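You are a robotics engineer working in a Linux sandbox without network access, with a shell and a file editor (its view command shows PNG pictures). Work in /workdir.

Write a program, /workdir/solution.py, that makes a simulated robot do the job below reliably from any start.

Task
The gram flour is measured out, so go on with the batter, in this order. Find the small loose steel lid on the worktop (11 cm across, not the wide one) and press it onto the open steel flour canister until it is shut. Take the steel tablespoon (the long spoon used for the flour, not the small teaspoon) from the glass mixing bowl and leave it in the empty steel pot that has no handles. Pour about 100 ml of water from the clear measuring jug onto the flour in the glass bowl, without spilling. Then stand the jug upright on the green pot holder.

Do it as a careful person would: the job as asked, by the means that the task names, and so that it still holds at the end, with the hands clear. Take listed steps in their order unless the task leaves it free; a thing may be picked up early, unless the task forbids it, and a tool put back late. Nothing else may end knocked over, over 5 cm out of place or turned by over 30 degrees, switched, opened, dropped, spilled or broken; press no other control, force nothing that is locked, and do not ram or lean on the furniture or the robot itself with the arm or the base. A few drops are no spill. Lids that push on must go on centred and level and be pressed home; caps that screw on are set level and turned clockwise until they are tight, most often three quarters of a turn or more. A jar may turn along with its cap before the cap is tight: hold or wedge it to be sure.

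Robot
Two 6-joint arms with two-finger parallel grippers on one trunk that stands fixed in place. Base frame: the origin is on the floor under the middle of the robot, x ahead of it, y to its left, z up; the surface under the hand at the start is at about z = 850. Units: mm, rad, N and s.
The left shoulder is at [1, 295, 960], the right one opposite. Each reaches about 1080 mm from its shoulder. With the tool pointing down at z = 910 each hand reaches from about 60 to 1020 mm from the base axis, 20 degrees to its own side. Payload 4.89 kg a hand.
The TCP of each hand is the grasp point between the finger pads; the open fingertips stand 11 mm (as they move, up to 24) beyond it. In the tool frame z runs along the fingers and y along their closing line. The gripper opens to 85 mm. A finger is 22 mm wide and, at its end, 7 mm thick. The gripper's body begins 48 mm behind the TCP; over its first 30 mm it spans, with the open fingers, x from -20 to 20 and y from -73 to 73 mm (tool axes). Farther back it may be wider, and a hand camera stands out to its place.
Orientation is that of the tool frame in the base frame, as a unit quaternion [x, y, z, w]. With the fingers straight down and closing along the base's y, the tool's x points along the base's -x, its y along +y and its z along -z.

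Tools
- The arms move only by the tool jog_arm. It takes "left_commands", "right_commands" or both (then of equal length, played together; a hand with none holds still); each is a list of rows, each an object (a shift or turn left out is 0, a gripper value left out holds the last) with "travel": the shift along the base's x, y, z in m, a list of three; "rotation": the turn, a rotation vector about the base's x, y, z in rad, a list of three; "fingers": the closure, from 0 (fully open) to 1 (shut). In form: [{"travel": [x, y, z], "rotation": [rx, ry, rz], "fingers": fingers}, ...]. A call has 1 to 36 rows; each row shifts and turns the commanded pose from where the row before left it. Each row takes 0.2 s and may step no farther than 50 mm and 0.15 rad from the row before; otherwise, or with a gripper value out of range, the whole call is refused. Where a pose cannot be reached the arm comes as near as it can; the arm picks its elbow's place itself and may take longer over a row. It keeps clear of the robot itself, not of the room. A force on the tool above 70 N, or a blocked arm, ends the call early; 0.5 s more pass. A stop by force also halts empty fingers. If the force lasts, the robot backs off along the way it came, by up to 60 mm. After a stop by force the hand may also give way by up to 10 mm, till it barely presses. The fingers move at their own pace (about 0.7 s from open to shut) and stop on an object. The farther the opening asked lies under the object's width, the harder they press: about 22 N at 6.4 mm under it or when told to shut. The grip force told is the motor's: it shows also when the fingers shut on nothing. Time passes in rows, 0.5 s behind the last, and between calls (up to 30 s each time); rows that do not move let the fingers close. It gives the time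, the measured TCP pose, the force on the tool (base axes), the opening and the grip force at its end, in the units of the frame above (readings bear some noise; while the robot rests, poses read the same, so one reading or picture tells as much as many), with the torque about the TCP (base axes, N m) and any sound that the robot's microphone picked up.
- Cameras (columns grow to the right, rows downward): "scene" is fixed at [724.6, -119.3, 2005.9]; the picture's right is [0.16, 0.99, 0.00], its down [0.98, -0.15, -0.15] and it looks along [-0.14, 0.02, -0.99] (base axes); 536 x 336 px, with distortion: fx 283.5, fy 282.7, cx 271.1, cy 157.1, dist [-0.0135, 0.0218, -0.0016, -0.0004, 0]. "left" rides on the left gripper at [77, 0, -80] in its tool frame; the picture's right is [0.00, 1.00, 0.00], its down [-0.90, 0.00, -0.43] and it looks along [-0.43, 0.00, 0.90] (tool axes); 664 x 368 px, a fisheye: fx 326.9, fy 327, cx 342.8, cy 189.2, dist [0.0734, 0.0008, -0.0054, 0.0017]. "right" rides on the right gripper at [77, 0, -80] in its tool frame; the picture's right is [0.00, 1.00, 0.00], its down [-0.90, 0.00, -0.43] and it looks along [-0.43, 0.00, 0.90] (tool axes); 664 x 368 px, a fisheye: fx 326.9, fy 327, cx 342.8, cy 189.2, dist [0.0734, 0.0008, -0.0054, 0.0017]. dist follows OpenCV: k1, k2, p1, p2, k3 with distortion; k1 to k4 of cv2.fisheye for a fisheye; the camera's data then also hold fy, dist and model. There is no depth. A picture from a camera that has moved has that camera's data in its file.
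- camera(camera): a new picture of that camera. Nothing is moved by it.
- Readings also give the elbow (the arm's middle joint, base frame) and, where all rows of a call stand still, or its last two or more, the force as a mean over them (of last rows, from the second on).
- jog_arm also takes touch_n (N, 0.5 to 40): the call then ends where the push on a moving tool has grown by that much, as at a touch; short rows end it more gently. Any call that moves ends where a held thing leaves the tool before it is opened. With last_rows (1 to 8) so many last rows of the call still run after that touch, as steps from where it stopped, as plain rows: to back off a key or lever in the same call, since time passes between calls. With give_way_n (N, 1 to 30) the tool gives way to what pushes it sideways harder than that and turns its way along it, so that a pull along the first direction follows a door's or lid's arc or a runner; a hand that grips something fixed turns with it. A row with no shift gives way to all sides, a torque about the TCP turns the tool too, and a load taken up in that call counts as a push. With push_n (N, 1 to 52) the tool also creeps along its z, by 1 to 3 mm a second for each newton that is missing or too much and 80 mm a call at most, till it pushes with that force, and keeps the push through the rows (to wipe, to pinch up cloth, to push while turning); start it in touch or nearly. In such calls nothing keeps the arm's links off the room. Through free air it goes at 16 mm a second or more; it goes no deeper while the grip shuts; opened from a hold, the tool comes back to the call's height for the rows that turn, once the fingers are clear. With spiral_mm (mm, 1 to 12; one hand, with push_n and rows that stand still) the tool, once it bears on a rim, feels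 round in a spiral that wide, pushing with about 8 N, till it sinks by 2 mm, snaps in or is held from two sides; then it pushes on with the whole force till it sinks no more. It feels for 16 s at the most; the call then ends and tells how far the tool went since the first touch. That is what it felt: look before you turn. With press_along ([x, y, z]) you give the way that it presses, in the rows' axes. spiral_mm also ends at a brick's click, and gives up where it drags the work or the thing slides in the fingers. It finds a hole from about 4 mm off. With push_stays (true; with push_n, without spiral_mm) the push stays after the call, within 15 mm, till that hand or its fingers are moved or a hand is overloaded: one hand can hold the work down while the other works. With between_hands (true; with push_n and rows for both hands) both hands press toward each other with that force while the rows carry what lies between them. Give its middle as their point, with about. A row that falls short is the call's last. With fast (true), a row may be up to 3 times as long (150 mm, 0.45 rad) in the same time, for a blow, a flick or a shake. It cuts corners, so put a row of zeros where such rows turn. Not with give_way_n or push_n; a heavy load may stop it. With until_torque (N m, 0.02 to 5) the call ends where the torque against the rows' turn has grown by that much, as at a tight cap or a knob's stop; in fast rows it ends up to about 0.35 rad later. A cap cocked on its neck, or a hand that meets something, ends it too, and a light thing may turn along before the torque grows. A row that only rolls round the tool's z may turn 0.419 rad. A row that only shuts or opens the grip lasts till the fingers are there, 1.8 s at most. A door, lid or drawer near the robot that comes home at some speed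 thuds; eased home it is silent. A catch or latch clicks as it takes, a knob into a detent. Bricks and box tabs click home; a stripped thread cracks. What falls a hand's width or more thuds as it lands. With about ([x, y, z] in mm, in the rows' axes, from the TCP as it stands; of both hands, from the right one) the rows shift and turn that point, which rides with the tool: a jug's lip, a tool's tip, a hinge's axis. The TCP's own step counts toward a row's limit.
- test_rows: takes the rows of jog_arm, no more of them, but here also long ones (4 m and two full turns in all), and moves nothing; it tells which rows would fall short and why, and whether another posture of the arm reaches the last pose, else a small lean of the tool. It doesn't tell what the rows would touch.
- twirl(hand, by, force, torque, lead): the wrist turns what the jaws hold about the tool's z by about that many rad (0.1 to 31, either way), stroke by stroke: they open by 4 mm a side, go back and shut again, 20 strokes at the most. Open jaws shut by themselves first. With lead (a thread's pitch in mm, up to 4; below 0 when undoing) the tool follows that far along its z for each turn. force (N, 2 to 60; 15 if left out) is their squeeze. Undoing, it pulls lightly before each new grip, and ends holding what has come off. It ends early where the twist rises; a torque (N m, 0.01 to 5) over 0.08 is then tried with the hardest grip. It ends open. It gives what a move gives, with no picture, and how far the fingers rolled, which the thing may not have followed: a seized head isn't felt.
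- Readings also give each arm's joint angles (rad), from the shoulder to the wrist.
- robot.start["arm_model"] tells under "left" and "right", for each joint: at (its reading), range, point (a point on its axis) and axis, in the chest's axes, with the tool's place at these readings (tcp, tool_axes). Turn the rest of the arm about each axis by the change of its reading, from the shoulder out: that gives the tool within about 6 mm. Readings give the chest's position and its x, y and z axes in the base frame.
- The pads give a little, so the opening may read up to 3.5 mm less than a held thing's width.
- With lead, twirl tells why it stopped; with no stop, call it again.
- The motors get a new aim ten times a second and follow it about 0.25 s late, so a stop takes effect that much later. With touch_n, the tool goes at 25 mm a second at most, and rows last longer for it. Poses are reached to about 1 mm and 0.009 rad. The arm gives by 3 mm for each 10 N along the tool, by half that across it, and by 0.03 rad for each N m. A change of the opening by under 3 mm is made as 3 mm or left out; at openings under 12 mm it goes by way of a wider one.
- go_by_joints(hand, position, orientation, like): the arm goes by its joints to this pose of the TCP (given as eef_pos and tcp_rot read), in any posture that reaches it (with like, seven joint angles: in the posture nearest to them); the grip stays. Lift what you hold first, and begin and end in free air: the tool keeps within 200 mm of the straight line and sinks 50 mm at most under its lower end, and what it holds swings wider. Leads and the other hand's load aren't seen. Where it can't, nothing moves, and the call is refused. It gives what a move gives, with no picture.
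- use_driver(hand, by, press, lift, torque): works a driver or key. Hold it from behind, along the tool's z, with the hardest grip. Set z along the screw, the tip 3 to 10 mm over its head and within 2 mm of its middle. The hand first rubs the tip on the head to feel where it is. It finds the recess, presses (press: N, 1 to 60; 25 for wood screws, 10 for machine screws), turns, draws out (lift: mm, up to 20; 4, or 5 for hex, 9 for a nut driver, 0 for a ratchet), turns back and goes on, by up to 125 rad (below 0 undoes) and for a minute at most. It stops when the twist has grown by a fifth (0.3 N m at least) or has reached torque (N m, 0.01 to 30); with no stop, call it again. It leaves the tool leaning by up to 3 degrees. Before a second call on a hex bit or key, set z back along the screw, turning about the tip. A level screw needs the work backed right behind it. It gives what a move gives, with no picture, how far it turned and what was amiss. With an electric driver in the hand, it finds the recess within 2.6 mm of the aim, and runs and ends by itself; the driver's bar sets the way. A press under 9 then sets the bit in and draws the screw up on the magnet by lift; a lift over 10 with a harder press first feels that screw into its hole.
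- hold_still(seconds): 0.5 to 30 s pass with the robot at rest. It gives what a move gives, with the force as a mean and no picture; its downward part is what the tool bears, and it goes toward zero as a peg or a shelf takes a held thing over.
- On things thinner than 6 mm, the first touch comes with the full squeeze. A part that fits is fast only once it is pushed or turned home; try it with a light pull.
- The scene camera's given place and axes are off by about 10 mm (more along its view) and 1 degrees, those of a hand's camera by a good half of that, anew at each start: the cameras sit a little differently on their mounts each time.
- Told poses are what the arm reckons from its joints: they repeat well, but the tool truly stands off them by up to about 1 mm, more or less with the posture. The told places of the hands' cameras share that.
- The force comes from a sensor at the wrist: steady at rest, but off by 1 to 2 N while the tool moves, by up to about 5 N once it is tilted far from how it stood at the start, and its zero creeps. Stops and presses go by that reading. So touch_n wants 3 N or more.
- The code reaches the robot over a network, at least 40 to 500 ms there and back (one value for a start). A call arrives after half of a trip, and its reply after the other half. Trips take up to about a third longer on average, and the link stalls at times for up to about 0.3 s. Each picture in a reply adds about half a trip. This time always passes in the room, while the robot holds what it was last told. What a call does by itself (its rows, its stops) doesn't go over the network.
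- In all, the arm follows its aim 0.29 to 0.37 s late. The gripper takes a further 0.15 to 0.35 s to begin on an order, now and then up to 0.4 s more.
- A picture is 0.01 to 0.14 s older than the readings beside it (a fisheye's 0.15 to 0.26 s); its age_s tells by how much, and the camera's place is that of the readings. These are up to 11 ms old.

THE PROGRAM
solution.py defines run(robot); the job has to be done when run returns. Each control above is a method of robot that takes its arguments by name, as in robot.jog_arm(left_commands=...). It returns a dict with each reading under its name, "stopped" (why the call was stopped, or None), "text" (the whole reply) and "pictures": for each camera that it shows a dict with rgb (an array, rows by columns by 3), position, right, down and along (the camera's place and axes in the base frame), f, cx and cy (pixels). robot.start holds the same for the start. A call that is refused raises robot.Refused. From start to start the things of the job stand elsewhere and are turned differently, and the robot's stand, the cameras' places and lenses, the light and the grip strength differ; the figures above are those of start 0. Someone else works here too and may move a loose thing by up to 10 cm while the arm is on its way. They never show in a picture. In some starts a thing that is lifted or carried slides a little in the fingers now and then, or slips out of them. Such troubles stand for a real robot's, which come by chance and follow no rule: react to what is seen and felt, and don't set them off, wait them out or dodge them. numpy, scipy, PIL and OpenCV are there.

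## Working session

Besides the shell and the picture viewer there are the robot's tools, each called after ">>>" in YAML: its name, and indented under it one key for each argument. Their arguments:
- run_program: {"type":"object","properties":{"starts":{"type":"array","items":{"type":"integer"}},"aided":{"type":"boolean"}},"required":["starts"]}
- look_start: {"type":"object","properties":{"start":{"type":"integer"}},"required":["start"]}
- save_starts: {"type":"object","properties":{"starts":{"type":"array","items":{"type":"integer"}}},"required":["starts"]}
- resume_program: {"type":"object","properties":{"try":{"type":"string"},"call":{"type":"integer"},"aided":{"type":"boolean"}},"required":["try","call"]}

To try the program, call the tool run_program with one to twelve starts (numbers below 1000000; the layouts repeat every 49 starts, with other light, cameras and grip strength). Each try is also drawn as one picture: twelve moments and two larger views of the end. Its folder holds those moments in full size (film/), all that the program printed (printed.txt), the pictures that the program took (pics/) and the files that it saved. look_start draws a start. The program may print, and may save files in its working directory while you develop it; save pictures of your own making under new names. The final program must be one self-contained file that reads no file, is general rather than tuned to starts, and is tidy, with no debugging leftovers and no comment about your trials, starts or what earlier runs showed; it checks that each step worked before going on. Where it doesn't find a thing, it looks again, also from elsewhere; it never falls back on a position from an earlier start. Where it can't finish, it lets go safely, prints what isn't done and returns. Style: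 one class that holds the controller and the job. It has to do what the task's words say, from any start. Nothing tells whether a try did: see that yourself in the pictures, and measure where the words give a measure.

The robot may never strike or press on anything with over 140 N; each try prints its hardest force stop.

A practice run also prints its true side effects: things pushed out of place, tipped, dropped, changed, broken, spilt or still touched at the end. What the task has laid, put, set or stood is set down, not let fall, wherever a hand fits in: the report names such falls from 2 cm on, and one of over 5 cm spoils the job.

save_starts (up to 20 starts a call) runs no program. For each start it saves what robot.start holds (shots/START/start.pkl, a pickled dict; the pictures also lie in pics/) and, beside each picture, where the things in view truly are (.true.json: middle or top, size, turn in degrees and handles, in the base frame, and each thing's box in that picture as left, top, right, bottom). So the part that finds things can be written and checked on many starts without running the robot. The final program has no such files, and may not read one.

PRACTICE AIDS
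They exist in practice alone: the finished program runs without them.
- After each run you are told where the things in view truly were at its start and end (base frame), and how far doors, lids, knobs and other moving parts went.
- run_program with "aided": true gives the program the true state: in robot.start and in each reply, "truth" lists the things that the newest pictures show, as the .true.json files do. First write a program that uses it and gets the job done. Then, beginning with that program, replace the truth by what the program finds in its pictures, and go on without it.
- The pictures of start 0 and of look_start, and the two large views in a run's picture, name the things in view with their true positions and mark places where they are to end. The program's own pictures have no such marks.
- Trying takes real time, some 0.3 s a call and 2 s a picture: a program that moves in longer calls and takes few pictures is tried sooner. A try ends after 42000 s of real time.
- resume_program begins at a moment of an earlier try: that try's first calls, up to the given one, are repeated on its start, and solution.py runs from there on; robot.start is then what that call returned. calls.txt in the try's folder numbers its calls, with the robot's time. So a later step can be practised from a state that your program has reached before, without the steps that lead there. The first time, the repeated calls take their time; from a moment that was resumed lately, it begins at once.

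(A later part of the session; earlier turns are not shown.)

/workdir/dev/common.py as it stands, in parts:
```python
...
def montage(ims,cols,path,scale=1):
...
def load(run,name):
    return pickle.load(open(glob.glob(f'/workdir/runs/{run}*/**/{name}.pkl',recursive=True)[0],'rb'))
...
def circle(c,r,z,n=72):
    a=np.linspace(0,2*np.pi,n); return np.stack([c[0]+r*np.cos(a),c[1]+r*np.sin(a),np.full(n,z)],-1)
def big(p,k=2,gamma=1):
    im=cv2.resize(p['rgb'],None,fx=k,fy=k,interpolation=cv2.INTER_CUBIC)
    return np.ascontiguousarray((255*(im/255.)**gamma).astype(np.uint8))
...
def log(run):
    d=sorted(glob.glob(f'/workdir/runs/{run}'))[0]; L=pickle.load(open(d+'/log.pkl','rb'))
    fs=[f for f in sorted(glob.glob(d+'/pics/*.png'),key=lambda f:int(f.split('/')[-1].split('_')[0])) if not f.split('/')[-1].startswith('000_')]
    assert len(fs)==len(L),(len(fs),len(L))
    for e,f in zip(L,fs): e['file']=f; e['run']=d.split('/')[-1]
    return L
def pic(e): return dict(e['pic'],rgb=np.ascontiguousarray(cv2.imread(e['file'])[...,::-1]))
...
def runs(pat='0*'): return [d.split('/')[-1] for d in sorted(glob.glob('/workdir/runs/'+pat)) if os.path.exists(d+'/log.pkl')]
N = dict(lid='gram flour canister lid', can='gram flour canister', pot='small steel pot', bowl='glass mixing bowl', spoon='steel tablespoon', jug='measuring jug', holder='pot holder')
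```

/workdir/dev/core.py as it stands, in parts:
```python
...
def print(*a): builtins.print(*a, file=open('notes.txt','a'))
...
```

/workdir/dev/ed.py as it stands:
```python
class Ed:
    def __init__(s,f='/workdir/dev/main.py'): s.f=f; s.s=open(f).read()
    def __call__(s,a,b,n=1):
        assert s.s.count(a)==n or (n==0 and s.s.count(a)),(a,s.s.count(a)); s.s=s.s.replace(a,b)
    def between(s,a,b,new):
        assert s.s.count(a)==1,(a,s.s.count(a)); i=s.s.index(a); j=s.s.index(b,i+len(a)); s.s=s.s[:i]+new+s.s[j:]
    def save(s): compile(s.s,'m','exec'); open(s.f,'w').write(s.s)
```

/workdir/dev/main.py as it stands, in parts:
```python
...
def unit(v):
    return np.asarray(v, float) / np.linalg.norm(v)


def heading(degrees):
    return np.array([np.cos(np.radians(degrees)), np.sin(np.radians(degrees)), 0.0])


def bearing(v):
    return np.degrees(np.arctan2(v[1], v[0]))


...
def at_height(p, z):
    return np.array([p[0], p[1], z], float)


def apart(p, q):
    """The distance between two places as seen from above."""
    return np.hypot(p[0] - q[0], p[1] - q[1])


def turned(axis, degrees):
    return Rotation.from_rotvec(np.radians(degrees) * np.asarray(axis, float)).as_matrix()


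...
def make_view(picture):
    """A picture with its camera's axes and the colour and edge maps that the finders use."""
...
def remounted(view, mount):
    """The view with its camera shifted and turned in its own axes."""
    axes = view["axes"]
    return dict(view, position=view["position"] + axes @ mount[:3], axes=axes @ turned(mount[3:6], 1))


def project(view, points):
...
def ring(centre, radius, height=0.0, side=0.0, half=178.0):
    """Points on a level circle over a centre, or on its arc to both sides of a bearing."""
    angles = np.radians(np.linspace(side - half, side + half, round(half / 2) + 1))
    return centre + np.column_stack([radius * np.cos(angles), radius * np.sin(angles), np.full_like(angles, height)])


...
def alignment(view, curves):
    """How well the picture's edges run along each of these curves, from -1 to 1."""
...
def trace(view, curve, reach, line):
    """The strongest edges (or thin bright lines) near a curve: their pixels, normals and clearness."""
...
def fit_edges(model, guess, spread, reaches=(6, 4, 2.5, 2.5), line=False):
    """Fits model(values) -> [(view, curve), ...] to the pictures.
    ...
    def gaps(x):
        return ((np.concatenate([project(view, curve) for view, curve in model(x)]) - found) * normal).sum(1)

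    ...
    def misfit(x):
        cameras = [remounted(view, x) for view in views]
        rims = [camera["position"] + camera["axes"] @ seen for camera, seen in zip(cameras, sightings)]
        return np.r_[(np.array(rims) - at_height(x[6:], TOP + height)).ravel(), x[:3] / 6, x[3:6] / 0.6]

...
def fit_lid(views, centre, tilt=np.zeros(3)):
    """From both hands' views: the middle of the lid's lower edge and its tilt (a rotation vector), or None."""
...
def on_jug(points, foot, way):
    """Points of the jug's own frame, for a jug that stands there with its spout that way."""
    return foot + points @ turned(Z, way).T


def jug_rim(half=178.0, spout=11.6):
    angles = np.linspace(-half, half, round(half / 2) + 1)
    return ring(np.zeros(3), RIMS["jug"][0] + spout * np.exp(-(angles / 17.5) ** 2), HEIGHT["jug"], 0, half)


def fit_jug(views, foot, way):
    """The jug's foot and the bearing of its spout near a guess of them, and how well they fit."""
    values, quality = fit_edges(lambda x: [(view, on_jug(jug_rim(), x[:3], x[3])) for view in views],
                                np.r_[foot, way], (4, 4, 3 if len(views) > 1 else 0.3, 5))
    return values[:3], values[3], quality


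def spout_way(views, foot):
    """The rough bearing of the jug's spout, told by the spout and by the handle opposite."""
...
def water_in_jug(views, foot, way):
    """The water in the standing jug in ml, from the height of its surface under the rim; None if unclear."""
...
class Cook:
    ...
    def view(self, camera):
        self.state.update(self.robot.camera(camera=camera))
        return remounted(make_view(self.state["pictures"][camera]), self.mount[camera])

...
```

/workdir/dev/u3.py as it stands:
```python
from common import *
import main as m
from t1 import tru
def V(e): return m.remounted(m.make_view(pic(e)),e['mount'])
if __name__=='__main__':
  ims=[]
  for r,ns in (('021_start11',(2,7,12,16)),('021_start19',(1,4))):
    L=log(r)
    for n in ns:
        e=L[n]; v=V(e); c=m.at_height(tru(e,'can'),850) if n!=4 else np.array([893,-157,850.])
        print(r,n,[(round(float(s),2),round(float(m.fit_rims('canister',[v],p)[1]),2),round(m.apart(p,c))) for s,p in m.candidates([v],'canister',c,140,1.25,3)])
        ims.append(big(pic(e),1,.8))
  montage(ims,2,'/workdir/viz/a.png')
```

>>> run_program:
  starts: [11,16,19]
  aided: true

```text
start 11: the program ran to its end; ended at 774 s after 356 calls; force stops 0; side effects: none; picture: runs/022_start11/film.png
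truly, at the start (base frame, mm): gram flour canister middle [447.0, 227.0, 912.0], turned -88.0 degrees; steel tablespoon middle [918.0, -67.0, 905.0], turned -152.0 degrees; small steel pot middle [462.0, 27.0, 894.0], turned 17.0 degrees; measuring jug middle [848.0, -247.0, 922.0], turned -26.0 degrees; glass mixing bowl middle [952.0, -31.0, 890.0], turned -90.0 degrees; pot holder middle [431.0, -284.0, 856.0], turned 119.0 degrees; ladle middle [650.0, 0.0, 894.0], turned -86.0 degrees; gram flour canister lid middle [490.0, 360.0, 859.0], turned -90.0 degrees; chopped onion bowl middle [750.0, 200.0, 868.0], turned -90.0 degrees; spice box lid middle [695.0, 410.0, 857.0], turned -90.0 degrees; chopped coriander bowl middle [755.0, 10.0, 868.0], turned -90.0 degrees; teaspoon middle [500.0, 550.0, 857.0], turned -90.0 degrees; chopped green chilli bowl middle [745.0, 105.0, 868.0], turned -90.0 degrees
truly, at the end (base frame, mm): gram flour canister middle [456.0, 215.0, 912.0], turned -93.0 degrees; steel tablespoon middle [445.0, 3.0, 904.0], turned -131.0 degrees; small steel pot middle [462.0, 27.0, 894.0], turned 17.0 degrees; measuring jug middle [446.0, -266.0, 933.0], turned 75.0 degrees; glass mixing bowl middle [952.0, -31.0, 890.0], turned -90.0 degrees; pot holder middle [430.0, -284.0, 856.0], turned 119.0 degrees; gram flour canister lid middle [456.0, 215.0, 970.0], turned -95.0 degrees
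truly, parts that move: kitchen scale tare button slides from 0 (shut) to 2 (open) mm: -0 at the start, -0 to -0 on the way, -0 at the end; big burner knob turns from 0 (shut) to 170 (open) degrees: 0 at the start, 0 to 0 on the way, 0 at the end; pot cupboard drawer slides from 0 (shut) to 575 (open) mm: 0 at the start, 0 to 0 on the way, 0 at the end
Poured about 119 ml.

start 16: the program ran to its end; ended at 490 s after 277 calls; force stops 0; side effects: none; picture: runs/022_start16/film.png
truly, at the start (base frame, mm): gram flour canister middle [447.0, 164.0, 912.0], turned -122.0 degrees; steel tablespoon middle [968.0, -117.0, 905.0], turned -152.0 degrees; small steel pot middle [450.0, -87.0, 894.0], turned -165.0 degrees; measuring jug middle [815.0, -265.0, 922.0], turned -125.0 degrees; glass mixing bowl middle [1002.0, -81.0, 890.0], turned -90.0 degrees; pot holder middle [481.0, -292.0, 856.0], turned -90.0 degrees; gram flour canister lid middle [540.0, 310.0, 859.0], turned -90.0 degrees; teaspoon middle [550.0, 500.0, 857.0], turned -90.0 degrees; spice box lid middle [745.0, 360.0, 857.0], turned -90.0 degrees
truly, at the end (base frame, mm): gram flour canister middle [447.0, 161.0, 912.0], turned -119.0 degrees; steel tablespoon middle [429.0, -106.0, 904.0], turned -141.0 degrees; small steel pot middle [450.0, -87.0, 894.0], turned -165.0 degrees; measuring jug middle [471.0, -278.0, 933.0], turned 80.0 degrees; glass mixing bowl middle [1002.0, -81.0, 890.0], turned -90.0 degrees; pot holder middle [482.0, -293.0, 856.0], turned -90.0 degrees; gram flour canister lid middle [447.0, 161.0, 970.0], turned -94.0 degrees
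truly, parts that move: kitchen scale tare button slides from 0 (shut) to 2 (open) mm: -0 at the start, -0 to -0 on the way, -0 at the end; top brown cabinet drawer slides from 0 (shut) to 575 (open) mm: 0 at the start, 0 to 0 on the way, 0 at the end; big burner knob turns from 0 (shut) to 170 (open) degrees: 0 at the start, 0 to 0 on the way, 0 at the end; pot cupboard drawer slides from 0 (shut) to 575 (open) mm: 0 at the start, 0 to 0 on the way, 0 at the end
Poured about 108 ml.

start 19: the program ran to its end; ended at 440 s after 239 calls; force stops 0; side effects: none; picture: runs/022_start19/film.png
truly, at the start (base frame, mm): gram flour canister middle [401.0, 116.0, 912.0], turned 169.0 degrees; steel tablespoon middle [918.0, -167.0, 905.0], turned -152.0 degrees; small steel pot middle [480.0, -110.0, 894.0], turned -90.0 degrees; measuring jug middle [711.0, -369.0, 922.0], turned 175.0 degrees; glass mixing bowl middle [952.0, -131.0, 890.0], turned -90.0 degrees; pot holder middle [443.0, -342.0, 856.0], turned -17.0 degrees; ladle middle [650.0, -100.0, 894.0], turned -86.0 degrees; gram flour canister lid middle [490.0, 260.0, 859.0], turned -90.0 degrees; chopped onion bowl middle [750.0, 100.0, 868.0], turned -90.0 degrees
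truly, at the end (base frame, mm): gram flour canister middle [401.0, 115.0, 912.0], turned 168.0 degrees; steel tablespoon middle [458.0, -129.0, 904.0], turned -142.0 degrees; small steel pot middle [480.0, -110.0, 894.0], turned -90.0 degrees; measuring jug middle [442.0, -338.0, 933.0], turned 89.0 degrees; glass mixing bowl middle [952.0, -131.0, 890.0], turned -90.0 degrees; pot holder middle [444.0, -342.0, 856.0], turned -17.0 degrees; gram flour canister lid middle [401.0, 115.0, 970.0], turned -90.0 degrees
truly, parts that move: kitchen scale tare button slides from 0 (shut) to 2 (open) mm: -0 at the start, -0 to -0 on the way, -0 at the end; top brown cabinet drawer slides from 0 (shut) to 575 (open) mm: 0 at the start, 0 to 0 on the way, 0 at the end; pot cupboard drawer slides from 0 (shut) to 575 (open) mm: 0 at the start, 0 to 0 on the way, 0 at the end; big burner knob turns from 0 (shut) to 170 (open) degrees: 0 at the start, 0 to 0 on the way, 0 at the end
Poured about 101 ml.
```

```bash
cd /workdir/runs; cut -c1-150 022_start11/notes.txt | grep -v -E "spot #.*(pot holder|bowl)"; echo; cut -c1-150 022_start16/notes.txt | grep -v -E " spot #|fit_jug"
```

```text
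    5 > survey #0 (230) = None  
   10   spot #1 (canister) = [446.1 233.8 850. ] T[447, 227, 912] y-88 t0 
   12   spot #2 (canister) = [445.6 234.1 850. ] T[447, 227, 912] y-88 t0 
   29   fit_mount #6  = [-5.4 -2.8 -4.2  0.6 -0.1 -0. ]  
   40   spot #7 (canister) = [451.6 224.8 850. ] T[447, 227, 912] y-88 t0 
   42   spot #8 (canister) = [451.5 225.1 850. ] T[447, 227, 912] y-88 t0 
   59   fit_mount #12  = [ 0.  -6.2  8.5 -0.6  0.1  0. ]  
   64   spot #13 (canister) = [449.  226.7 850. ] T[447, 227, 912] y-88 t0 
   67   spot #14 (canister) = [449.  226.8 850. ] T[447, 227, 912] y-88 t0 
   70   spot #15 (lid) = [492.5 359.7 850. ] T[490, 360, 859] y-90 t0 
   73   spot #16 (lid) = [492.7 359.9 850. ] T[490, 360, 859] y-90 t0 
   73   plan_lid_grip #16  = -50  
   83   spot #18 (lid) = [491.4 359.3 850. ] T[490, 360, 859] y-90 t0 
   93   fit_lid #20  = ([494.1 357.3 851.2] [-0.  -1.3  0. ]) T[490, 360, 859] y-90 t0 
  115   fit_lid #22  = ([496.8 355.4 858.3] [0.1 0.1 0. ]) T[496, 356, 868] y-90 t0 
  115 > take_lid #22  = True T[496, 356, 868] y-90 t0 
  124   fit_lid #24  = ([ 450.2  225.7 1075.6] [-0.2  0.3  0. ]) T[449, 227, 1084] y-90 t1 
  136 MOVED gram flour canister [447.0, 227.0, 912.0] [450.0, 226.0, 912.0]
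  147 SHORT right 6 seat_lid/carry_lid [485.7 181.5 989.3]
  147   fit_lid #26  = ([452.5 222.6 970.5] [-1.  -1.5  0. ]) T[451, 225, 975] y-91 t0 
  152 SHORT right 6 seat_lid/carry_lid [ 485.7  181.5 1009.3]
  155 SHORT right 6 seat_lid/aim_lid/carry_lid [ 485.   182.8 1098.3]
  155   fit_lid #28  = ([ 451.   224.7 1075.1] [-0.8  0.1  0. ]) T[450, 226, 1084] y-91 t0 
  159 SHORT right 6 seat_lid/aim_lid/carry_lid [ 488.2  179.3 1098.3]
  159   fit_lid #30  = ([ 453.8  221.5 1075.2] [-0.7  0.2  0. ]) T[453, 223, 1084] y-91 t0 
  163 SHORT right 6 seat_lid/carry_lid [ 484.1  184.7 1013.3]
  166 SHORT right 6 seat_lid/carry_lid [ 482.8  186.3 1010.9]
  168 SHORT right 6 seat_lid/true_up_lid [ 481.6  186.2 1009.6]
  170 SHORT right 6 seat_lid/carry_lid [ 481.6  186.2 1001.6]
  174 SHORT right 6 seat_lid/carry_lid [ 485.8  181.2 1001.6]
  180 SHORT right 6 seat_lid [487.8 178.9 991.9]
  182 SHORT right 7 seat_lid/carry_lid [487.4 179.2 987.9]
  182   fit_lid #32  = ([455.3 219.8 970.3] [-0.6 -1.1  0. ]) T[453, 222, 974] y-91 t0 
  187 SHORT right 7 seat_lid/carry_lid [ 487.4  179.2 1007.9]
  190 SHORT right 7 seat_lid/aim_lid/carry_lid [ 487.6  179.7 1096.9]
  190   fit_lid #34  = ([ 453.7  221.4 1074.7] [-0.6  0.5  0. ]) T[453, 222, 1083] y-91 t0 
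  194 SHORT right 7 seat_lid/carry_lid [ 485.8  183.  1011.9]
  196 SHORT right 7 seat_lid/carry_lid [ 484.5  184.5 1009.6]
  198 SHORT right 7 seat_lid/true_up_lid [ 483.8  184.9 1009.2]
  201 SHORT right 7 seat_lid/carry_lid [ 483.8  184.9 1001.2]
  204 SHORT right 7 seat_lid/carry_lid [ 487.9  180.  1001.2]
  210 SHORT right 7 seat_lid [489.9 177.7 991.4]
  213 SHORT right 7 seat_lid/carry_lid [489.6 178.  987.5]
  213   fit_lid #36  = ([458.5 218.1 971.2] [-0.4 -1.1  0. ]) T[456, 221, 974] y-91 t0 
  218 SHORT right 7 seat_lid/carry_lid [ 489.6  178.  1007.5]
  218 > seat_lid #36  = False T[456, 221, 993] y-92 t1 
  218   fit_lid #38  = ([456.8 219.2 983.7] [-1.1 -0.1  0. ]) T[456, 221, 993] y-92 t1 
  221 SHORT right 7 put_lid_back/carry_lid [ 489.6  178.  1021.5]
  224 SHORT right 7 put_lid_back/carry_lid [ 527.2  316.1 1021.5]
  229 SHORT right 7 put_lid_back/carry_lid [527.2 316.1 874.9]
  229 STOP put_lid_back/release_lid stopped in row 4 (right hand): the held thing left the tool; t z 876.1 877.2 w57.6
  246   spot #39 (canister) = [454.6 217.7 850. ] T[453, 218, 912] y-91 t0 
  248   spot #40 (canister) = [454.6 217.8 850. ] T[453, 218, 912] y-91 t0 
  251   spot #41 (lid) = [494.5 358.5 850. ] T[492, 358, 859] y-94 t0 
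  254   spot #42 (lid) = [494.6 358.5 850. ] T[492, 358, 859] y-94 t0 
  254   plan_lid_grip #42  = -50  
  261 SHORT right 7 take_lid/travel [ 549.5  293.  1073.4]
  264   spot #44 (lid) = [493.4 357.6 850. ] T[492, 358, 859] y-94 t0 
  274   fit_lid #46  = ([496.1 355.8 851. ] [ 0.1 -1.2  0. ]) T[492, 358, 859] y-94 t0 
  297 SHORT right 6 take_lid/true_up_lid [531.  313.2 882.7]
  297   fit_lid #48  = ([497.4 354.3 857.9] [-0.7 -0.5  0. ]) T[496, 355, 867] y-94 t1 
  297 > take_lid #48  = True T[496, 355, 867] y-94 t1 
  303 SHORT right 7 seat_lid/carry_lid [ 531.   313.2 1019.7]
  307 SHORT right 7 seat_lid/aim_lid/carry_lid [ 488.8  176.3 1099.7]
  307   fit_lid #50  = ([ 455.9  217.4 1075.2] [-1.6 -0.8  0. ]) T[455, 219, 1084] y-94 t1 
  311 SHORT right 7 seat_lid/carry_lid [ 484.4  179.3 1014.7]
  314 SHORT right 7 seat_lid/carry_lid [ 483.1  180.8 1012.4]
  316 SHORT right 7 seat_lid/true_up_lid [ 483.   179.6 1010.8]
  318 SHORT right 7 seat_lid/carry_lid [ 483.   179.6 1002.8]
  322 SHORT right 7 seat_lid/carry_lid [ 487.2  174.6 1002.8]
  327 SHORT right 8 seat_lid [489.1 172.3 993.1]
  330 SHORT right 8 seat_lid/carry_lid [488.8 172.7 989.2]
  330   fit_lid #52  = ([456.5 213.4 965.7] [-1.2 -0.   0. ]) T[456, 215, 974] y-94 t1 
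  330 STOP seat_lid/release_lid stopped in row 5 (left hand): the held thing left the tool; th z 988.7 990.0 w53.3
  337 > seat_lid #52  = True T[455, 215, 971] y-95 t0 
  349 touch press_lid  z 1003.8 1319.8 w85.2
  352 TEXT press_lid ['heard: snap']
  357 SHORT left 19 press_lid [ 456.6  213.  1037.1]
  360 touch press_lid  z 1002.8 1319.7 w85.2
  368 > press_lid #52  = None T[456, 215, 970] y-95 t0 
  377   spot #55 (pot) = [462.2  24.3 850. ] T[462, 27, 894] y17 t0 
  380   spot #56 (pot) = [461.3  24.3 850. ] T[462, 27, 894] y17 t0 
  396   spot_handle #61  = [ 845.2 -103.6  960.6  206.4   29.3] T[918, -67, 905] y-152 t20 
  420 > take_spoon #62  = (3) T[801, -124, 1084] y-152 t20 w16.8
  426   spot #63 (pot) = [460.4  24.1 850. ] T[462, 27, 894] y17 t0 
  430 touch lay_spoon/set_down  z 1320.0 949.1 w16.8
  443   spot #64 (pot) = [460.8  24.4 850. ] T[462, 27, 894] y17 t0 
  445   spot #65 (pot) = [461.   24.4 850. ] T[462, 27, 894] y17 t0 
  453   spot_handle #67  = [ 392.3  -59.3  960.2 -131.2   26.6] T[445, 3, 904] y-131 t18 
  453 > lay_spoon #67  = True T[445, 3, 904] y-131 t18 w84.7
  463   spot #70 (jug) = [ 835.7 -241.   850. ] T[848, -247, 922] y-26 t0 
  466   spot #71 (jug) = [ 835.2 -240.9  850. ] T[848, -247, 922] y-26 t0 
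  473   fit_jug #74  = ([ 835.6 -240.8  848.7] 156.80 0.71) T[848, -247, 922] y-26 t0 
  473   fit_jug #74  = ([ 837.8 -239.6  847.1] 153.02 0.75) T[848, -247, 922] y-26 t0 
  473   fit_jug #74  = ([ 833.1 -239.8  850.2] 153.94 0.79) T[848, -247, 922] y-26 t0 
  473   water_in_jug #74  = 453.68  
  480   fit_jug #75  = ([ 837.7 -240.7  847.2] 158.59 0.73) T[848, -247, 922] y-26 t0 
  487 > take_jug #75  = True T[848, -246, 923] y-26 t0 w4.8
  501 touch pour_water/shift_jug/set_down  z 1319.9 965.7 w4.8
  509 > shift_jug #75 ([ 801.4 -222.5  850. ]) = None T[805, -208, 922] y78 t0 w37.9
  519   spot #78 (jug) = [ 802.5 -223.   850. ] T[805, -208, 922] y78 t0 
  521   spot #79 (jug) = [ 802.7 -222.9  850. ] T[805, -208, 922] y78 t0 
  529   fit_jug #82  = ([ 803.3 -222.5  848.4] 258.52 0.74) T[805, -208, 922] y78 t0 
  529   fit_jug #82  = ([ 802.2 -223.5  849.4] 255.62 0.76) T[805, -208, 922] y78 t0 
  529   fit_jug #82  = ([ 800.4 -221.8  850. ] 263.67 0.79) T[805, -208, 922] y78 t0 
  529   water_in_jug #82  = 452.07  
  537   fit_jug #84  = ([ 801.6 -223.3  850.1] -103.77 0.76) T[805, -208, 922] y78 t0 
  544 > take_jug #84  = True T[805, -207, 923] y78 t1 w7.2
  571 touch pour_water/pour/set_down  z 1319.9 980.4 w5.5
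  580 > pour #84 ([951.2 -32.6 850. ] 60.68) = False T[816, -205, 922] y75 t0 w31.9
  588   spot #87 (jug) = [ 813.3 -220.   850. ] T[816, -205, 922] y75 t0 
  590   spot #88 (jug) = [ 813.2 -220.4  850. ] T[816, -205, 922] y75 t0 
  598   fit_jug #91  = ([ 813.7 -219.8  848.6] 255.68 0.76) T[816, -205, 922] y75 t0 
  598   fit_jug #91  = ([ 812.4 -220.4  849.6] 254.01 0.68) T[816, -205, 922] y75 t0 
  598   fit_jug #91  = ([ 811.  -218.9  850.4] 256.35 0.85) T[816, -205, 922] y75 t0 
  598   water_in_jug #91  = 452.94  
  606   fit_jug #93  = ([ 811.9 -220.1  850. ] -106.06 0.71) T[816, -205, 922] y75 t0 
  614 > take_jug #93  = True T[816, -205, 923] y75 t1 w7.2
  657 touch pour_water/pour/set_down  z 1319.9 976.0 w6.7
  666 > pour #95 ([951.4 -32.5 850. ] 60.68) = True T[823, -205, 922] y75 t0 w32.4
  675   spot #98 (jug) = [ 820.  -220.7  850. ] T[823, -205, 922] y75 t0 
  677   spot #99 (jug) = [ 819.6 -220.8  850. ] T[823, -205, 922] y75 t0 
  685   fit_jug #102  = ([ 819.4 -220.7  849.2] 254.84 0.76) T[823, -205, 922] y75 t0 
  685   fit_jug #102  = ([ 822.3 -219.5  847.7] 255.58 0.78) T[823, -205, 922] y75 t0 
  685   fit_jug #102  = ([ 817.6 -219.7  850.4] 256.44 0.85) T[823, -205, 922] y75 t0 
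  685   water_in_jug #102  = 334.52  
  696   spot #105 (jug) = [ 819.9 -220.6  850. ] T[823, -205, 922] y75 t0 
  698   spot #106 (jug) = [ 819.5 -220.5  850. ] T[823, -205, 922] y75 t0 
  706   fit_jug #109  = ([ 819.4 -220.5  849.1] 255.05 0.76) T[823, -205, 922] y75 t0 
  706   fit_jug #109  = ([ 822.5 -219.4  847.4] 255.52 0.83) T[823, -205, 922] y75 t0 
  706   fit_jug #109  = ([ 817.8 -219.6  850.3] 256.48 0.87) T[823, -205, 922] y75 t0 
  706   water_in_jug #109  = 334.80  
  714   fit_jug #110  = ([ 818.6 -219.7  849.2] -104.69 0.85) T[823, -205, 922] y75 t0 
  721 > take_jug #110  = True T[822, -205, 923] y75 t0 w5.3
  740 touch stand_jug/shift_jug/set_down  z 1319.9 980.2 w5.3
  749 > shift_jug #111 ([ 440.2 -281.   862. ]) = None T[446, -266, 933] y75 t1 w37.9
  759   spot #114 (jug) = [ 443.2 -281.8  862. ] T[446, -266, 933] y75 t1 
  762   spot #115 (jug) = [ 443.4 -282.   862. ] T[446, -266, 933] y75 t1 
  770   fit_jug #118  = ([ 442.8 -281.2  859.5] 254.72 0.77) T[446, -266, 933] y75 t1 
  770   fit_jug #118  = ([ 442.8 -280.1  859.6] 253.33 0.82) T[446, -266, 933] y75 t1 
  770   fit_jug #118  = ([ 442.4 -281.3  859.5] 255.05 0.88) T[446, -266, 933] y75 t1 
  770   water_in_jug #118  = 312.49  

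    4 > survey #0 (230) = None  
   23   fit_mount #6  = [ 0.6  2.1  0.5 -0.8  0.2  0.2]  
   47   fit_mount #12  = [-2.3 -1.7  6.9 -0.9 -0.1  0.7]  
   58   plan_lid_grip #16  = -60  
   75   fit_lid #20  = ([541.8 308.2 850.8] [ 0.1 -0.2  0. ]) T[540, 310, 859] y-90 t0 
   91   fit_lid #22  = ([544.8 302.6 857.3] [-1.4 -1.1  0. ]) T[543, 307, 866] y-96 t1 
   91 > take_lid #22  = False T[543, 307, 866] y-96 t1 
   91   fit_lid #24  = ([544.5 304.7 857.5] [-0.6 -0.7  0. ]) T[543, 307, 867] y-96 t1 
  114   plan_lid_grip #28  = -60  
  130   fit_lid #32  = ([543.2 304.4 850.6] [ 0.1 -0.2  0. ]) T[542, 306, 859] y-96 t0 
  146   fit_lid #34  = ([545.2 300.4 858. ] [-0.7 -0.3  0. ]) T[544, 302, 867] y-95 t0 
  146 > take_lid #34  = True T[544, 302, 867] y-95 t0 
  153   fit_lid #36  = ([ 451.2  162.4 1076.1] [-0.4 -0.5  0. ]) T[450, 163, 1085] y-95 t0 
  175   fit_lid #38  = ([447.7 161.1 964.7] [-0.3 -0.1  0. ]) T[447, 161, 974] y-95 t1 
  175 STOP seat_lid/release_lid stopped in row 1 (left hand): the held thing left the tool; th z 989.3 989.0 w57.2
  181 > seat_lid #38  = True T[446, 161, 971] y-94 t0 
  191 touch press_lid  z 1004.4 1321.8 w85.2
  193 TEXT press_lid ['heard: snap']
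  198 SHORT left 21 press_lid [ 448.4  161.2 1037.5]
  200 touch press_lid  z 1003.0 1321.8 w85.2
  207 > press_lid #38  = None T[447, 161, 970] y-94 t0 
  228   spot_handle #47  = [ 895.3 -153.2  960.   208.6   26.3] T[968, -117, 905] y-152 t20 
  248 > take_spoon #48  = (9) T[853, -177, 1085] y-151 t20 w16.4
  256 touch lay_spoon/set_down  z 1319.8 947.0 w16.8
  277   spot_handle #53  = [ 365.2 -156.8  959.7 -141.4   24. ] T[429, -106, 904] y-141 t19 
  277 > lay_spoon #53  = True T[429, -106, 904] y-141 t19 w85.2
  292   water_in_jug #60  = 456.66  
  304 > take_jug #61  = True T[815, -265, 923] y-125 t0 w5.2
  320 touch pour_water/shift_jug/set_down  z 1319.8 964.8 w5.2
  328 > shift_jug #61 ([ 851.2 -271.1  850. ]) = None T[854, -257, 922] y79 t0 w38.0
  344   water_in_jug #68  = 457.72  
  356 > take_jug #70  = True T[853, -257, 923] y78 t1 w7.6
  396 touch pour_water/pour/set_down  z 1319.8 973.0 w7.2
  405 > pour #72 ([1001.1  -81.3  850. ] 60.54) = True T[857, -260, 922] y80 t0 w32.0
  418   water_in_jug #79  = 348.26  
  434   water_in_jug #86  = 356.00  
  446 > take_jug #87  = True T[858, -260, 923] y80 t0 w5.2
  463 touch stand_jug/shift_jug/set_down  z 1319.8 976.0 w5.2
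  471 > shift_jug #88 ([ 468.5 -292.8  862. ]) = None T[471, -278, 933] y80 t1 w38.0
  487   water_in_jug #95  = 363.49  
```

```bash
cd /workdir/dev; cat > u5.py <<'E'
from u3 import *
def dr(im,v,P,k=2,col=(0,255,0)):
    for u,w in m.project(v,P): cv2.circle(im,(int(((u+.5)*k-.5)*16),int(((w+.5)*k-.5)*16)),14,col,-1,cv2.LINE_AA,4)
if __name__=='__main__':
  ims=[]
  for r,n in (('022_start11',20),('022_start11',26),('022_start16',22)):
    L=log(r); vs=[V(L[n-1]),V(L[n])]; t=np.array(L[n]['truth'][N['lid']]['centre'])-9*m.Z
    c,tilt=m.fit_lid(vs,t); print(c-t,tilt)
    for v in vs:
        im=big(v,2,.7); side=m.bearing(v['position']-c); Q=m.turned(tilt,1)
        for rad,h,half in ((36.7, 15.9, 128), (55.3, 15.3, 28), (56.0, 0.0, 24)): dr(im,v,c+m.ring(np.zeros(3),rad,h,side,half)@Q.T)
        ims.append(im[300:,330:1030])
  montage(ims,2,'/workdir/viz/a.png')
E
python3 u5.py
```

```text
[ 4.1 -2.6  1.2] [-0.  -1.3  0. ]
[ 0.8 -2.   0.6] [-0.9  0.3  0. ]
[ 1.8 -4.4  0.2] [-1.4 -1.1  0. ]
```

View /workdir/viz/a.png

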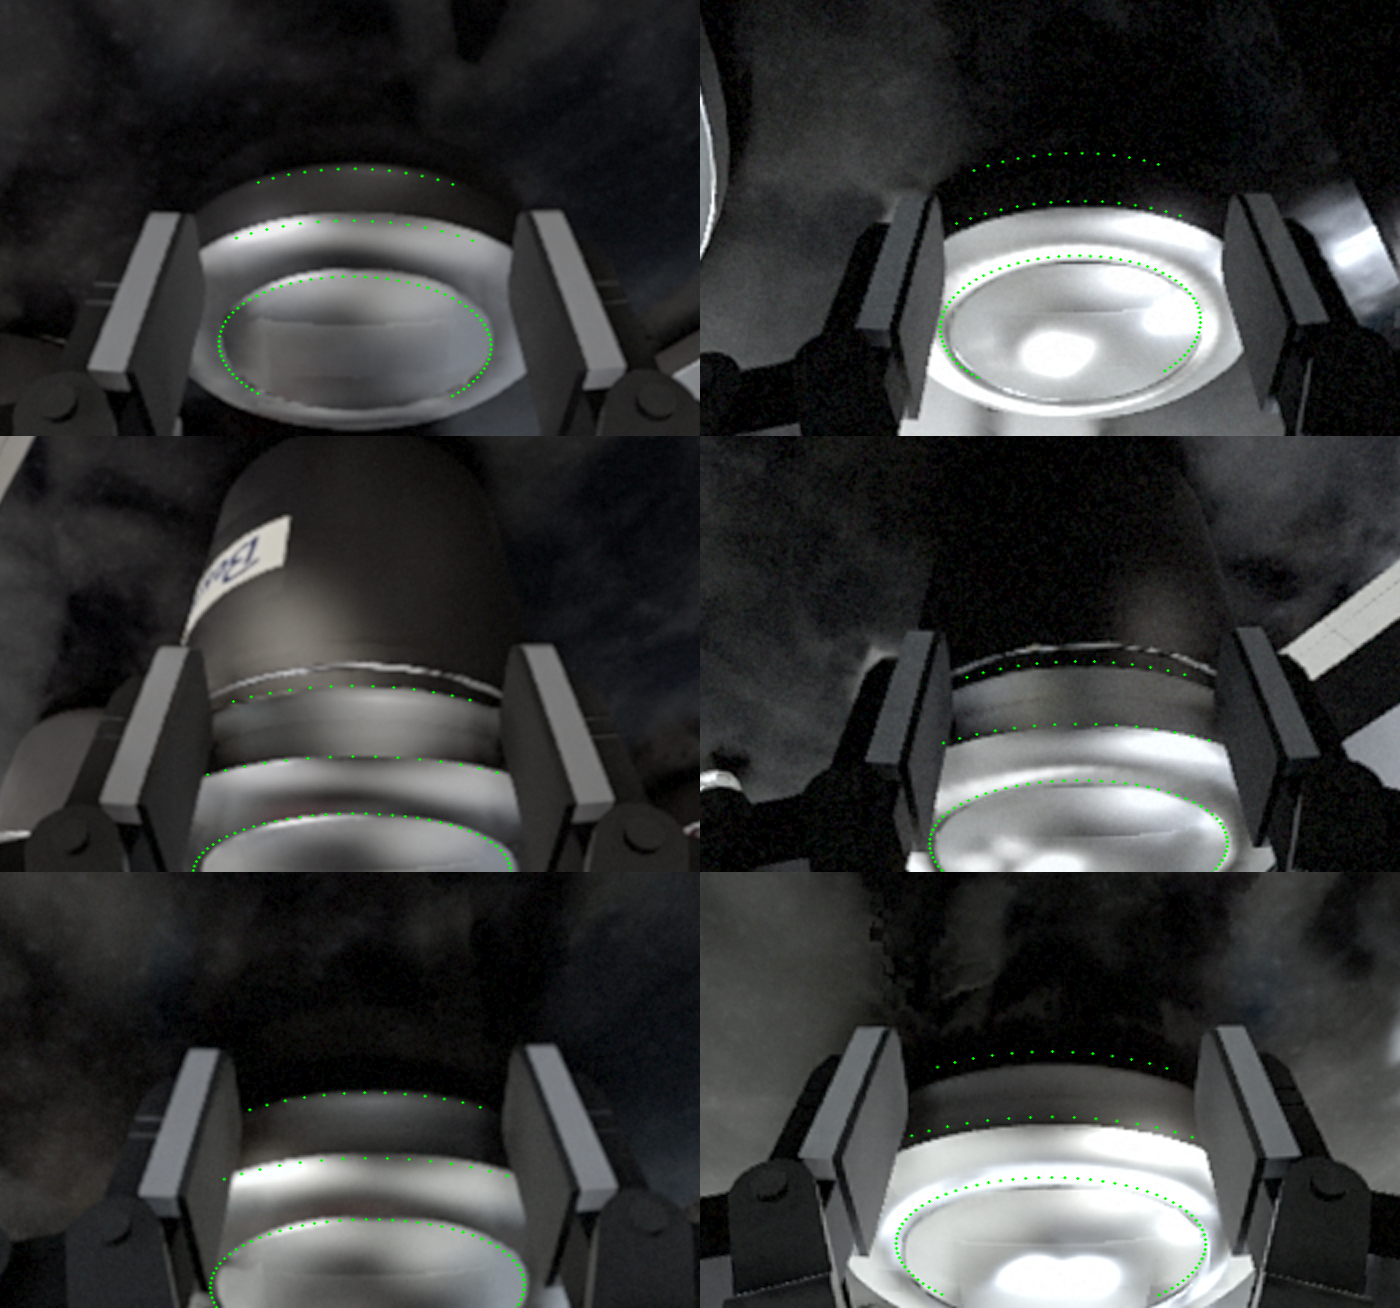

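```bash
cd /workdir/dev; python3 - <<'E'
from ed import Ed
rep=Ed()
rep('''        for view, sign in zip(views, (1, -1)):
            side = bearing(view["position"] - x[:3])
            for radius, height, half in ((36.7, 15.9, 128), (55.3, 15.3, 28), (56.0, 0.0, 24)):
                curves.append((dict(view, position=view["position"] + sign * x[5:]),
                               x[:3] + ring(np.zeros(3), radius, height, side, half) @ Q.T))
        return curves

    fits = [fit_edges(outline, np.r_[centre + dz * Z, tilt[:2], 0, 0, 0], (4, 4, 4, 4, 4, 0.5, 0.5, 0.3),
                      (7, 4, 2.5, 2.5)) for dz in (0, -5, 5)]
    values, quality = max(fits, key=lambda fit: fit[1])
''','''        for view in views:
            side = bearing(view["position"] - centre)
            middle = x[:3] + x[5] * heading(side + 90)  # the two cameras may disagree a little sideways
            curves += [(view, middle + ring(np.zeros(3), radius, height, side, half) @ Q.T)
                       for radius, height, half in ((36.7, 15.9, 128), (55.3, 15.3, 28), (56.0, 0.0, 24))]
        return curves

    fits = [fit_edges(outline, np.r_[centre + dz * Z, tilt[:2], 0], (4, 4, 4, 2, 2, 1), (7, 4, 2.5, 2.5))
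            for dz in (0, -4, 4)]
    values, quality = max(fits, key=lambda fit: fit[1])
    global QQ; QQ = [f[1] for f in fits]
''')
rep('''    values = guess
    for reach in reaches:
        found, normal, clear = map(np.concatenate, zip(*[trace(*part, reach, line) for part in model(values)]))
        values = least_squares(lambda x: np.r_[gaps(x) * clear, (x - guess) / spread], values,
                               loss="cauchy", f_scale=reach / 4, x_scale=spread, max_nfev=12).x
''','''    def misfit(x):
        gap = gaps(x) * clear / (reach / 4)
        return np.r_[np.sign(gap) * np.sqrt(np.log1p(gap * gap)) * reach / 4, (x - guess) / spread]

    values = guess
    for reach in reaches:
        found, normal, clear = map(np.concatenate, zip(*[trace(*part, reach, line) for part in model(values)]))
        values = least_squares(misfit, values, x_scale=spread, max_nfev=12).x
''')
rep.save()
E
cat > u6.py <<'E'
from u3 import *
import collections
M=pickle.load(open('mounts.pkl','rb'))
R=collections.defaultdict(list)
for r in runs('0*'):
    L=log(r)
    for a,b in zip(L,L[1:]):
        if not(a['cam']=='left' and b['cam']=='right' and a['tag']==b['tag'] and ('lid' in a['tag'])) or a['tag']=='lidhover': continue
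        vs=[m.remounted(m.make_view(pic(e)),e['mount'] if 'mount' in e else M[r,e['cam']]) for e in (a,b)]
        T=b['truth'][N['lid']]; t=np.array(T['centre'])-9*m.Z; pl,pr=np.array(a['read']['left_eef_pos']),np.array(a['read']['right_eef_pos']); A=m.unit((pr-pl)*[1,1,0]); mid=(pl+pr)/2-23.4*m.Z
        dz=mid[2]-t[2]
        if dz>100 and T['tilt']<20: continue
        kind='lost' if m.apart(mid,t)>20 or (r=='020_start16' and a['tag']=='lidheld') else 'table' if dz>20 else 'down' if 960<t[2]<972 else 'up' if 972<=t[2]<1000 else 'held'
        g=mid if kind!='table' else m.at_height(mid,850); tl=np.cross(A,m.Z)*np.degrees(np.arcsin((pr-pl)[2]/122))
        f=m.fit_lid(vs,g,tl)
        if f is None: R[kind].append([np.nan]*6+[max(m.QQ)]); continue
        e=f[0]-t; n=f[0]-g; R[kind].append([e@A,np.cross(A,e)[2],e[2],np.linalg.norm(f[1])-T['tilt'],np.linalg.norm(n),np.linalg.norm(f[1]-tl),max(m.QQ)])
for k,E in R.items():
    E=np.array(E); print(k,len(E),'none',np.isnan(E[:,0]).sum(),'mean',np.nanmean(E,0),'std',np.nanstd(E,0),'max',np.nanmax(np.abs(E),0),'minq %.2f'%E[:,-1].min())
print(np.array(R['lost']).round(2).tolist())
E
python3 u6.py 2>&1 | grep -v Warn
```

```text
held 43 none 0 mean [0.6 0.7 0.3 0.2 1.8 0.6 0.7] std [1.2 1.1 0.6 0.5 0.6 0.3 0.1] max [2.6 2.5 1.5 1.2 3.2 1.3 0.9] minq 0.63
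up 15 none 0 mean [ 0.9  0.6  0.  -0.1  2.8  0.7  0.8] std [1.  1.1 0.6 0.5 0.9 0.4 0.1] max [2.9 2.2 1.  1.2 4.6 1.5 0.9] minq 0.67
down 21 none 0 mean [0.3 0.5 0.4 0.3 1.8 0.7 0.7] std [1.2 1.1 0.7 0.6 0.8 0.4 0.1] max [2.3 2.7 1.5 1.1 3.8 1.9 0.8] minq 0.65
lost 5 none 4 mean [0.4 0.3 0.6 0.5 8.3 0.1 0.4] std [0.  0.  0.  0.  0.  0.  0.2] max [0.4 0.3 0.6 0.5 8.3 0.1 0.7] minq 0.19
table 6 none 0 mean [0.2 1.  0.9 0.8 1.4 0.8 0.7] std [0.7 0.6 0.4 0.4 0.2 0.4 0. ] max [1.6 1.9 1.2 1.2 1.7 1.5 0.8] minq 0.71
[[0.42, 0.33, 0.62, 0.47, 8.26, 0.14, 0.67], [nan, nan, nan, nan, nan, nan, 0.22], [nan, nan, nan, nan, nan, nan, 0.34], [nan, nan, nan, nan, nan, nan, 0.33], [nan, nan, nan, nan, nan, nan, 0.19]]
```

```bash
cd /workdir/dev; python3 - <<'E'
from ed import Ed
rep=Ed()
rep("    global QQ; QQ = [f[1] for f in fits]\n","")
rep('''        if seen is None or np.linalg.norm(seen[0] - centre) > 4.5 or np.linalg.norm(seen[1] - tilt) > 2.8:
            return None
        return seen[0]''','''        if seen is None or apart(seen[0], centre) > 6 or abs(seen[0][2] - centre[2]) > 3.5:
            return None
        return seen[0] if np.linalg.norm(seen[1] - tilt) < 2.8 else None''')
rep.save()
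E
cat > u7.py <<'E'
from u5 import *
def sets(pat):
    for r in runs(pat):
        L=log(r); k=0
        while k<len(L)-2:
            if all(e['tag'].endswith('locate_jug/look') for e in L[k+1:k+3]) and L[k]['tag'].endswith('locate_jug'):
                yield r,k,L[k:k+3]; k+=3
            else: k+=1
if __name__=='__main__':
  ims=[]
  for r,k,es in sets('022*'):
    vs=[V(e) for e in es]; f0=es[0]['at']['jug']; foot,way,q=m.fit_jug(vs,f0,m.spout_way(vs,f0)); foot=m.at_height(foot,f0[2]); out=[]
    for v in vs[1:]:
        b,w,q1=m.fit_jug([v],foot,way); lv=np.arange(15,110,.5); sc=m.alignment(v,np.array([m.ring(b,47.8+.073*l,l) for l in lv])); l0=lv[sc.argmax()]; side=m.bearing(v['position']-b)
        ls=[m.fit_edges(lambda x:[(v,m.ring(b,47.8+.073*x[0],x[0],side+s,h))],[l0],[3],(3,2.5)) for s,h in((0,178),(0,60),(180,60))]
        out+=['|',(b-foot).round(1),'%.1f q%.2f near %.1f far %.1f'%(ls[0][0][0],ls[0][1],ls[1][0][0],ls[2][0][0])]
        if r.endswith('16') and k>70:
            im=big(v,2,.7); dr(im,v,m.ring(b,47.8+.073*ls[0][0][0],ls[0][0][0])[::3]); dr(im,v,m.on_jug(m.jug_rim(),b,w)[::3],col=(255,0,0)); ims.append(im[40:560,460:920])
    print(r[4:],k,'%.0f'%m.water_in_jug(vs[1:],foot,way),*out)
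  montage(ims,3,'/workdir/viz/a.png')
E
python3 u7.py
```

```text
start11 72 457 | [-0.9 -2.1 -0.1] 60.4 q0.64 near 59.9 far 60.4 | [-2.4  0.8  0.1] 61.3 q0.76 near 61.4 far 61.2
start11 80 453 | [-1.8 -1.3 -0.2] 60.0 q0.72 near 59.7 far 60.2 | [-2.8  0.7  0. ] 60.8 q0.76 near 60.7 far 60.8
start11 89 456 | [-2.4 -0.2 -0. ] 60.8 q0.67 near 61.0 far 60.6 | [-2.4  0.8  0.2] 60.7 q0.74 near 60.8 far 60.8
start11 100 341 | [-0.7 -0.6 -0.1] 46.9 q0.64 near 46.2 far 47.2 | [-1.6  0.9  0.1] 47.3 q0.75 near 47.1 far 47.4
start11 107 341 | [-1.3 -0.5 -0.1] 46.7 q0.59 near 46.2 far 47.1 | [-1.5  0.8  0.1] 47.3 q0.70 near 47.2 far 47.4
start11 116 329 | [-2.   0.3 -0.3] 45.4 q0.70 near 44.8 far 45.9 | [-2.3  1.2 -0.6] 46.1 q0.57 near 45.6 far 47.0
start16 58 460 | [-1.9 -0.2 -0.1] 61.2 q0.68 near 60.9 far 61.4 | [-0.7  0.3  0.1] 61.3 q0.72 near 61.3 far 61.5
start16 66 464 | [-2.5 -0.9 -0. ] 61.7 q0.75 near 61.7 far 61.8 | [-2.1  0.5  0.1] 61.8 q0.70 near 61.9 far 61.8
start16 77 359 | [-3.4 -1.   0. ] 49.3 q0.69 near 49.2 far 49.3 | [-2.7  1.   0.1] 49.3 q0.67 near 49.5 far 49.4
start16 84 355 | [-1.5 -1.1  0.1] 48.5 q0.72 near 48.0 far 48.9 | [-1.7  0.7  0.1] 49.3 q0.69 near 49.6 far 49.3
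start16 93 371 | [-2.2 -2.  -0.3] 50.1 q0.63 near 50.1 far 50.1 | [-3.7  2.   0.1] 54.2 q0.57 near 54.4 far 53.1
start19 46 356 | [ 0.2  0.3 -0.1] 47.7 q0.67 near 45.4 far 48.3 | [-1.4  0.6  0.3] 50.3 q0.68 near 50.1 far 50.5
start19 54 348 | [-1.  -0.5 -0.2] 47.5 q0.78 near 46.1 far 48.4 | [-0.6  0.4 -0.2] 48.2 q0.65 near 45.8 far 48.6
start19 65 259 | [-0.1 -0.2 -0.3] 34.3 q0.68 near 33.4 far 35.6 | [-2.4  0.8  0.4] 38.8 q0.61 near 38.7 far 39.1
start19 72 260 | [-0.4 -0.7 -0.1] 35.7 q0.66 near 34.3 far 37.1 | [-1.1  0.8 -0. ] 37.8 q0.62 near 36.7 far 38.8
start19 81 73 | [-3.  -0.3 -0. ] 13.3 q0.56 near 9.9 far 14.9 | [-2.5  1.5 -0.2] 39.2 q0.44 near 40.8 far 35.6
```

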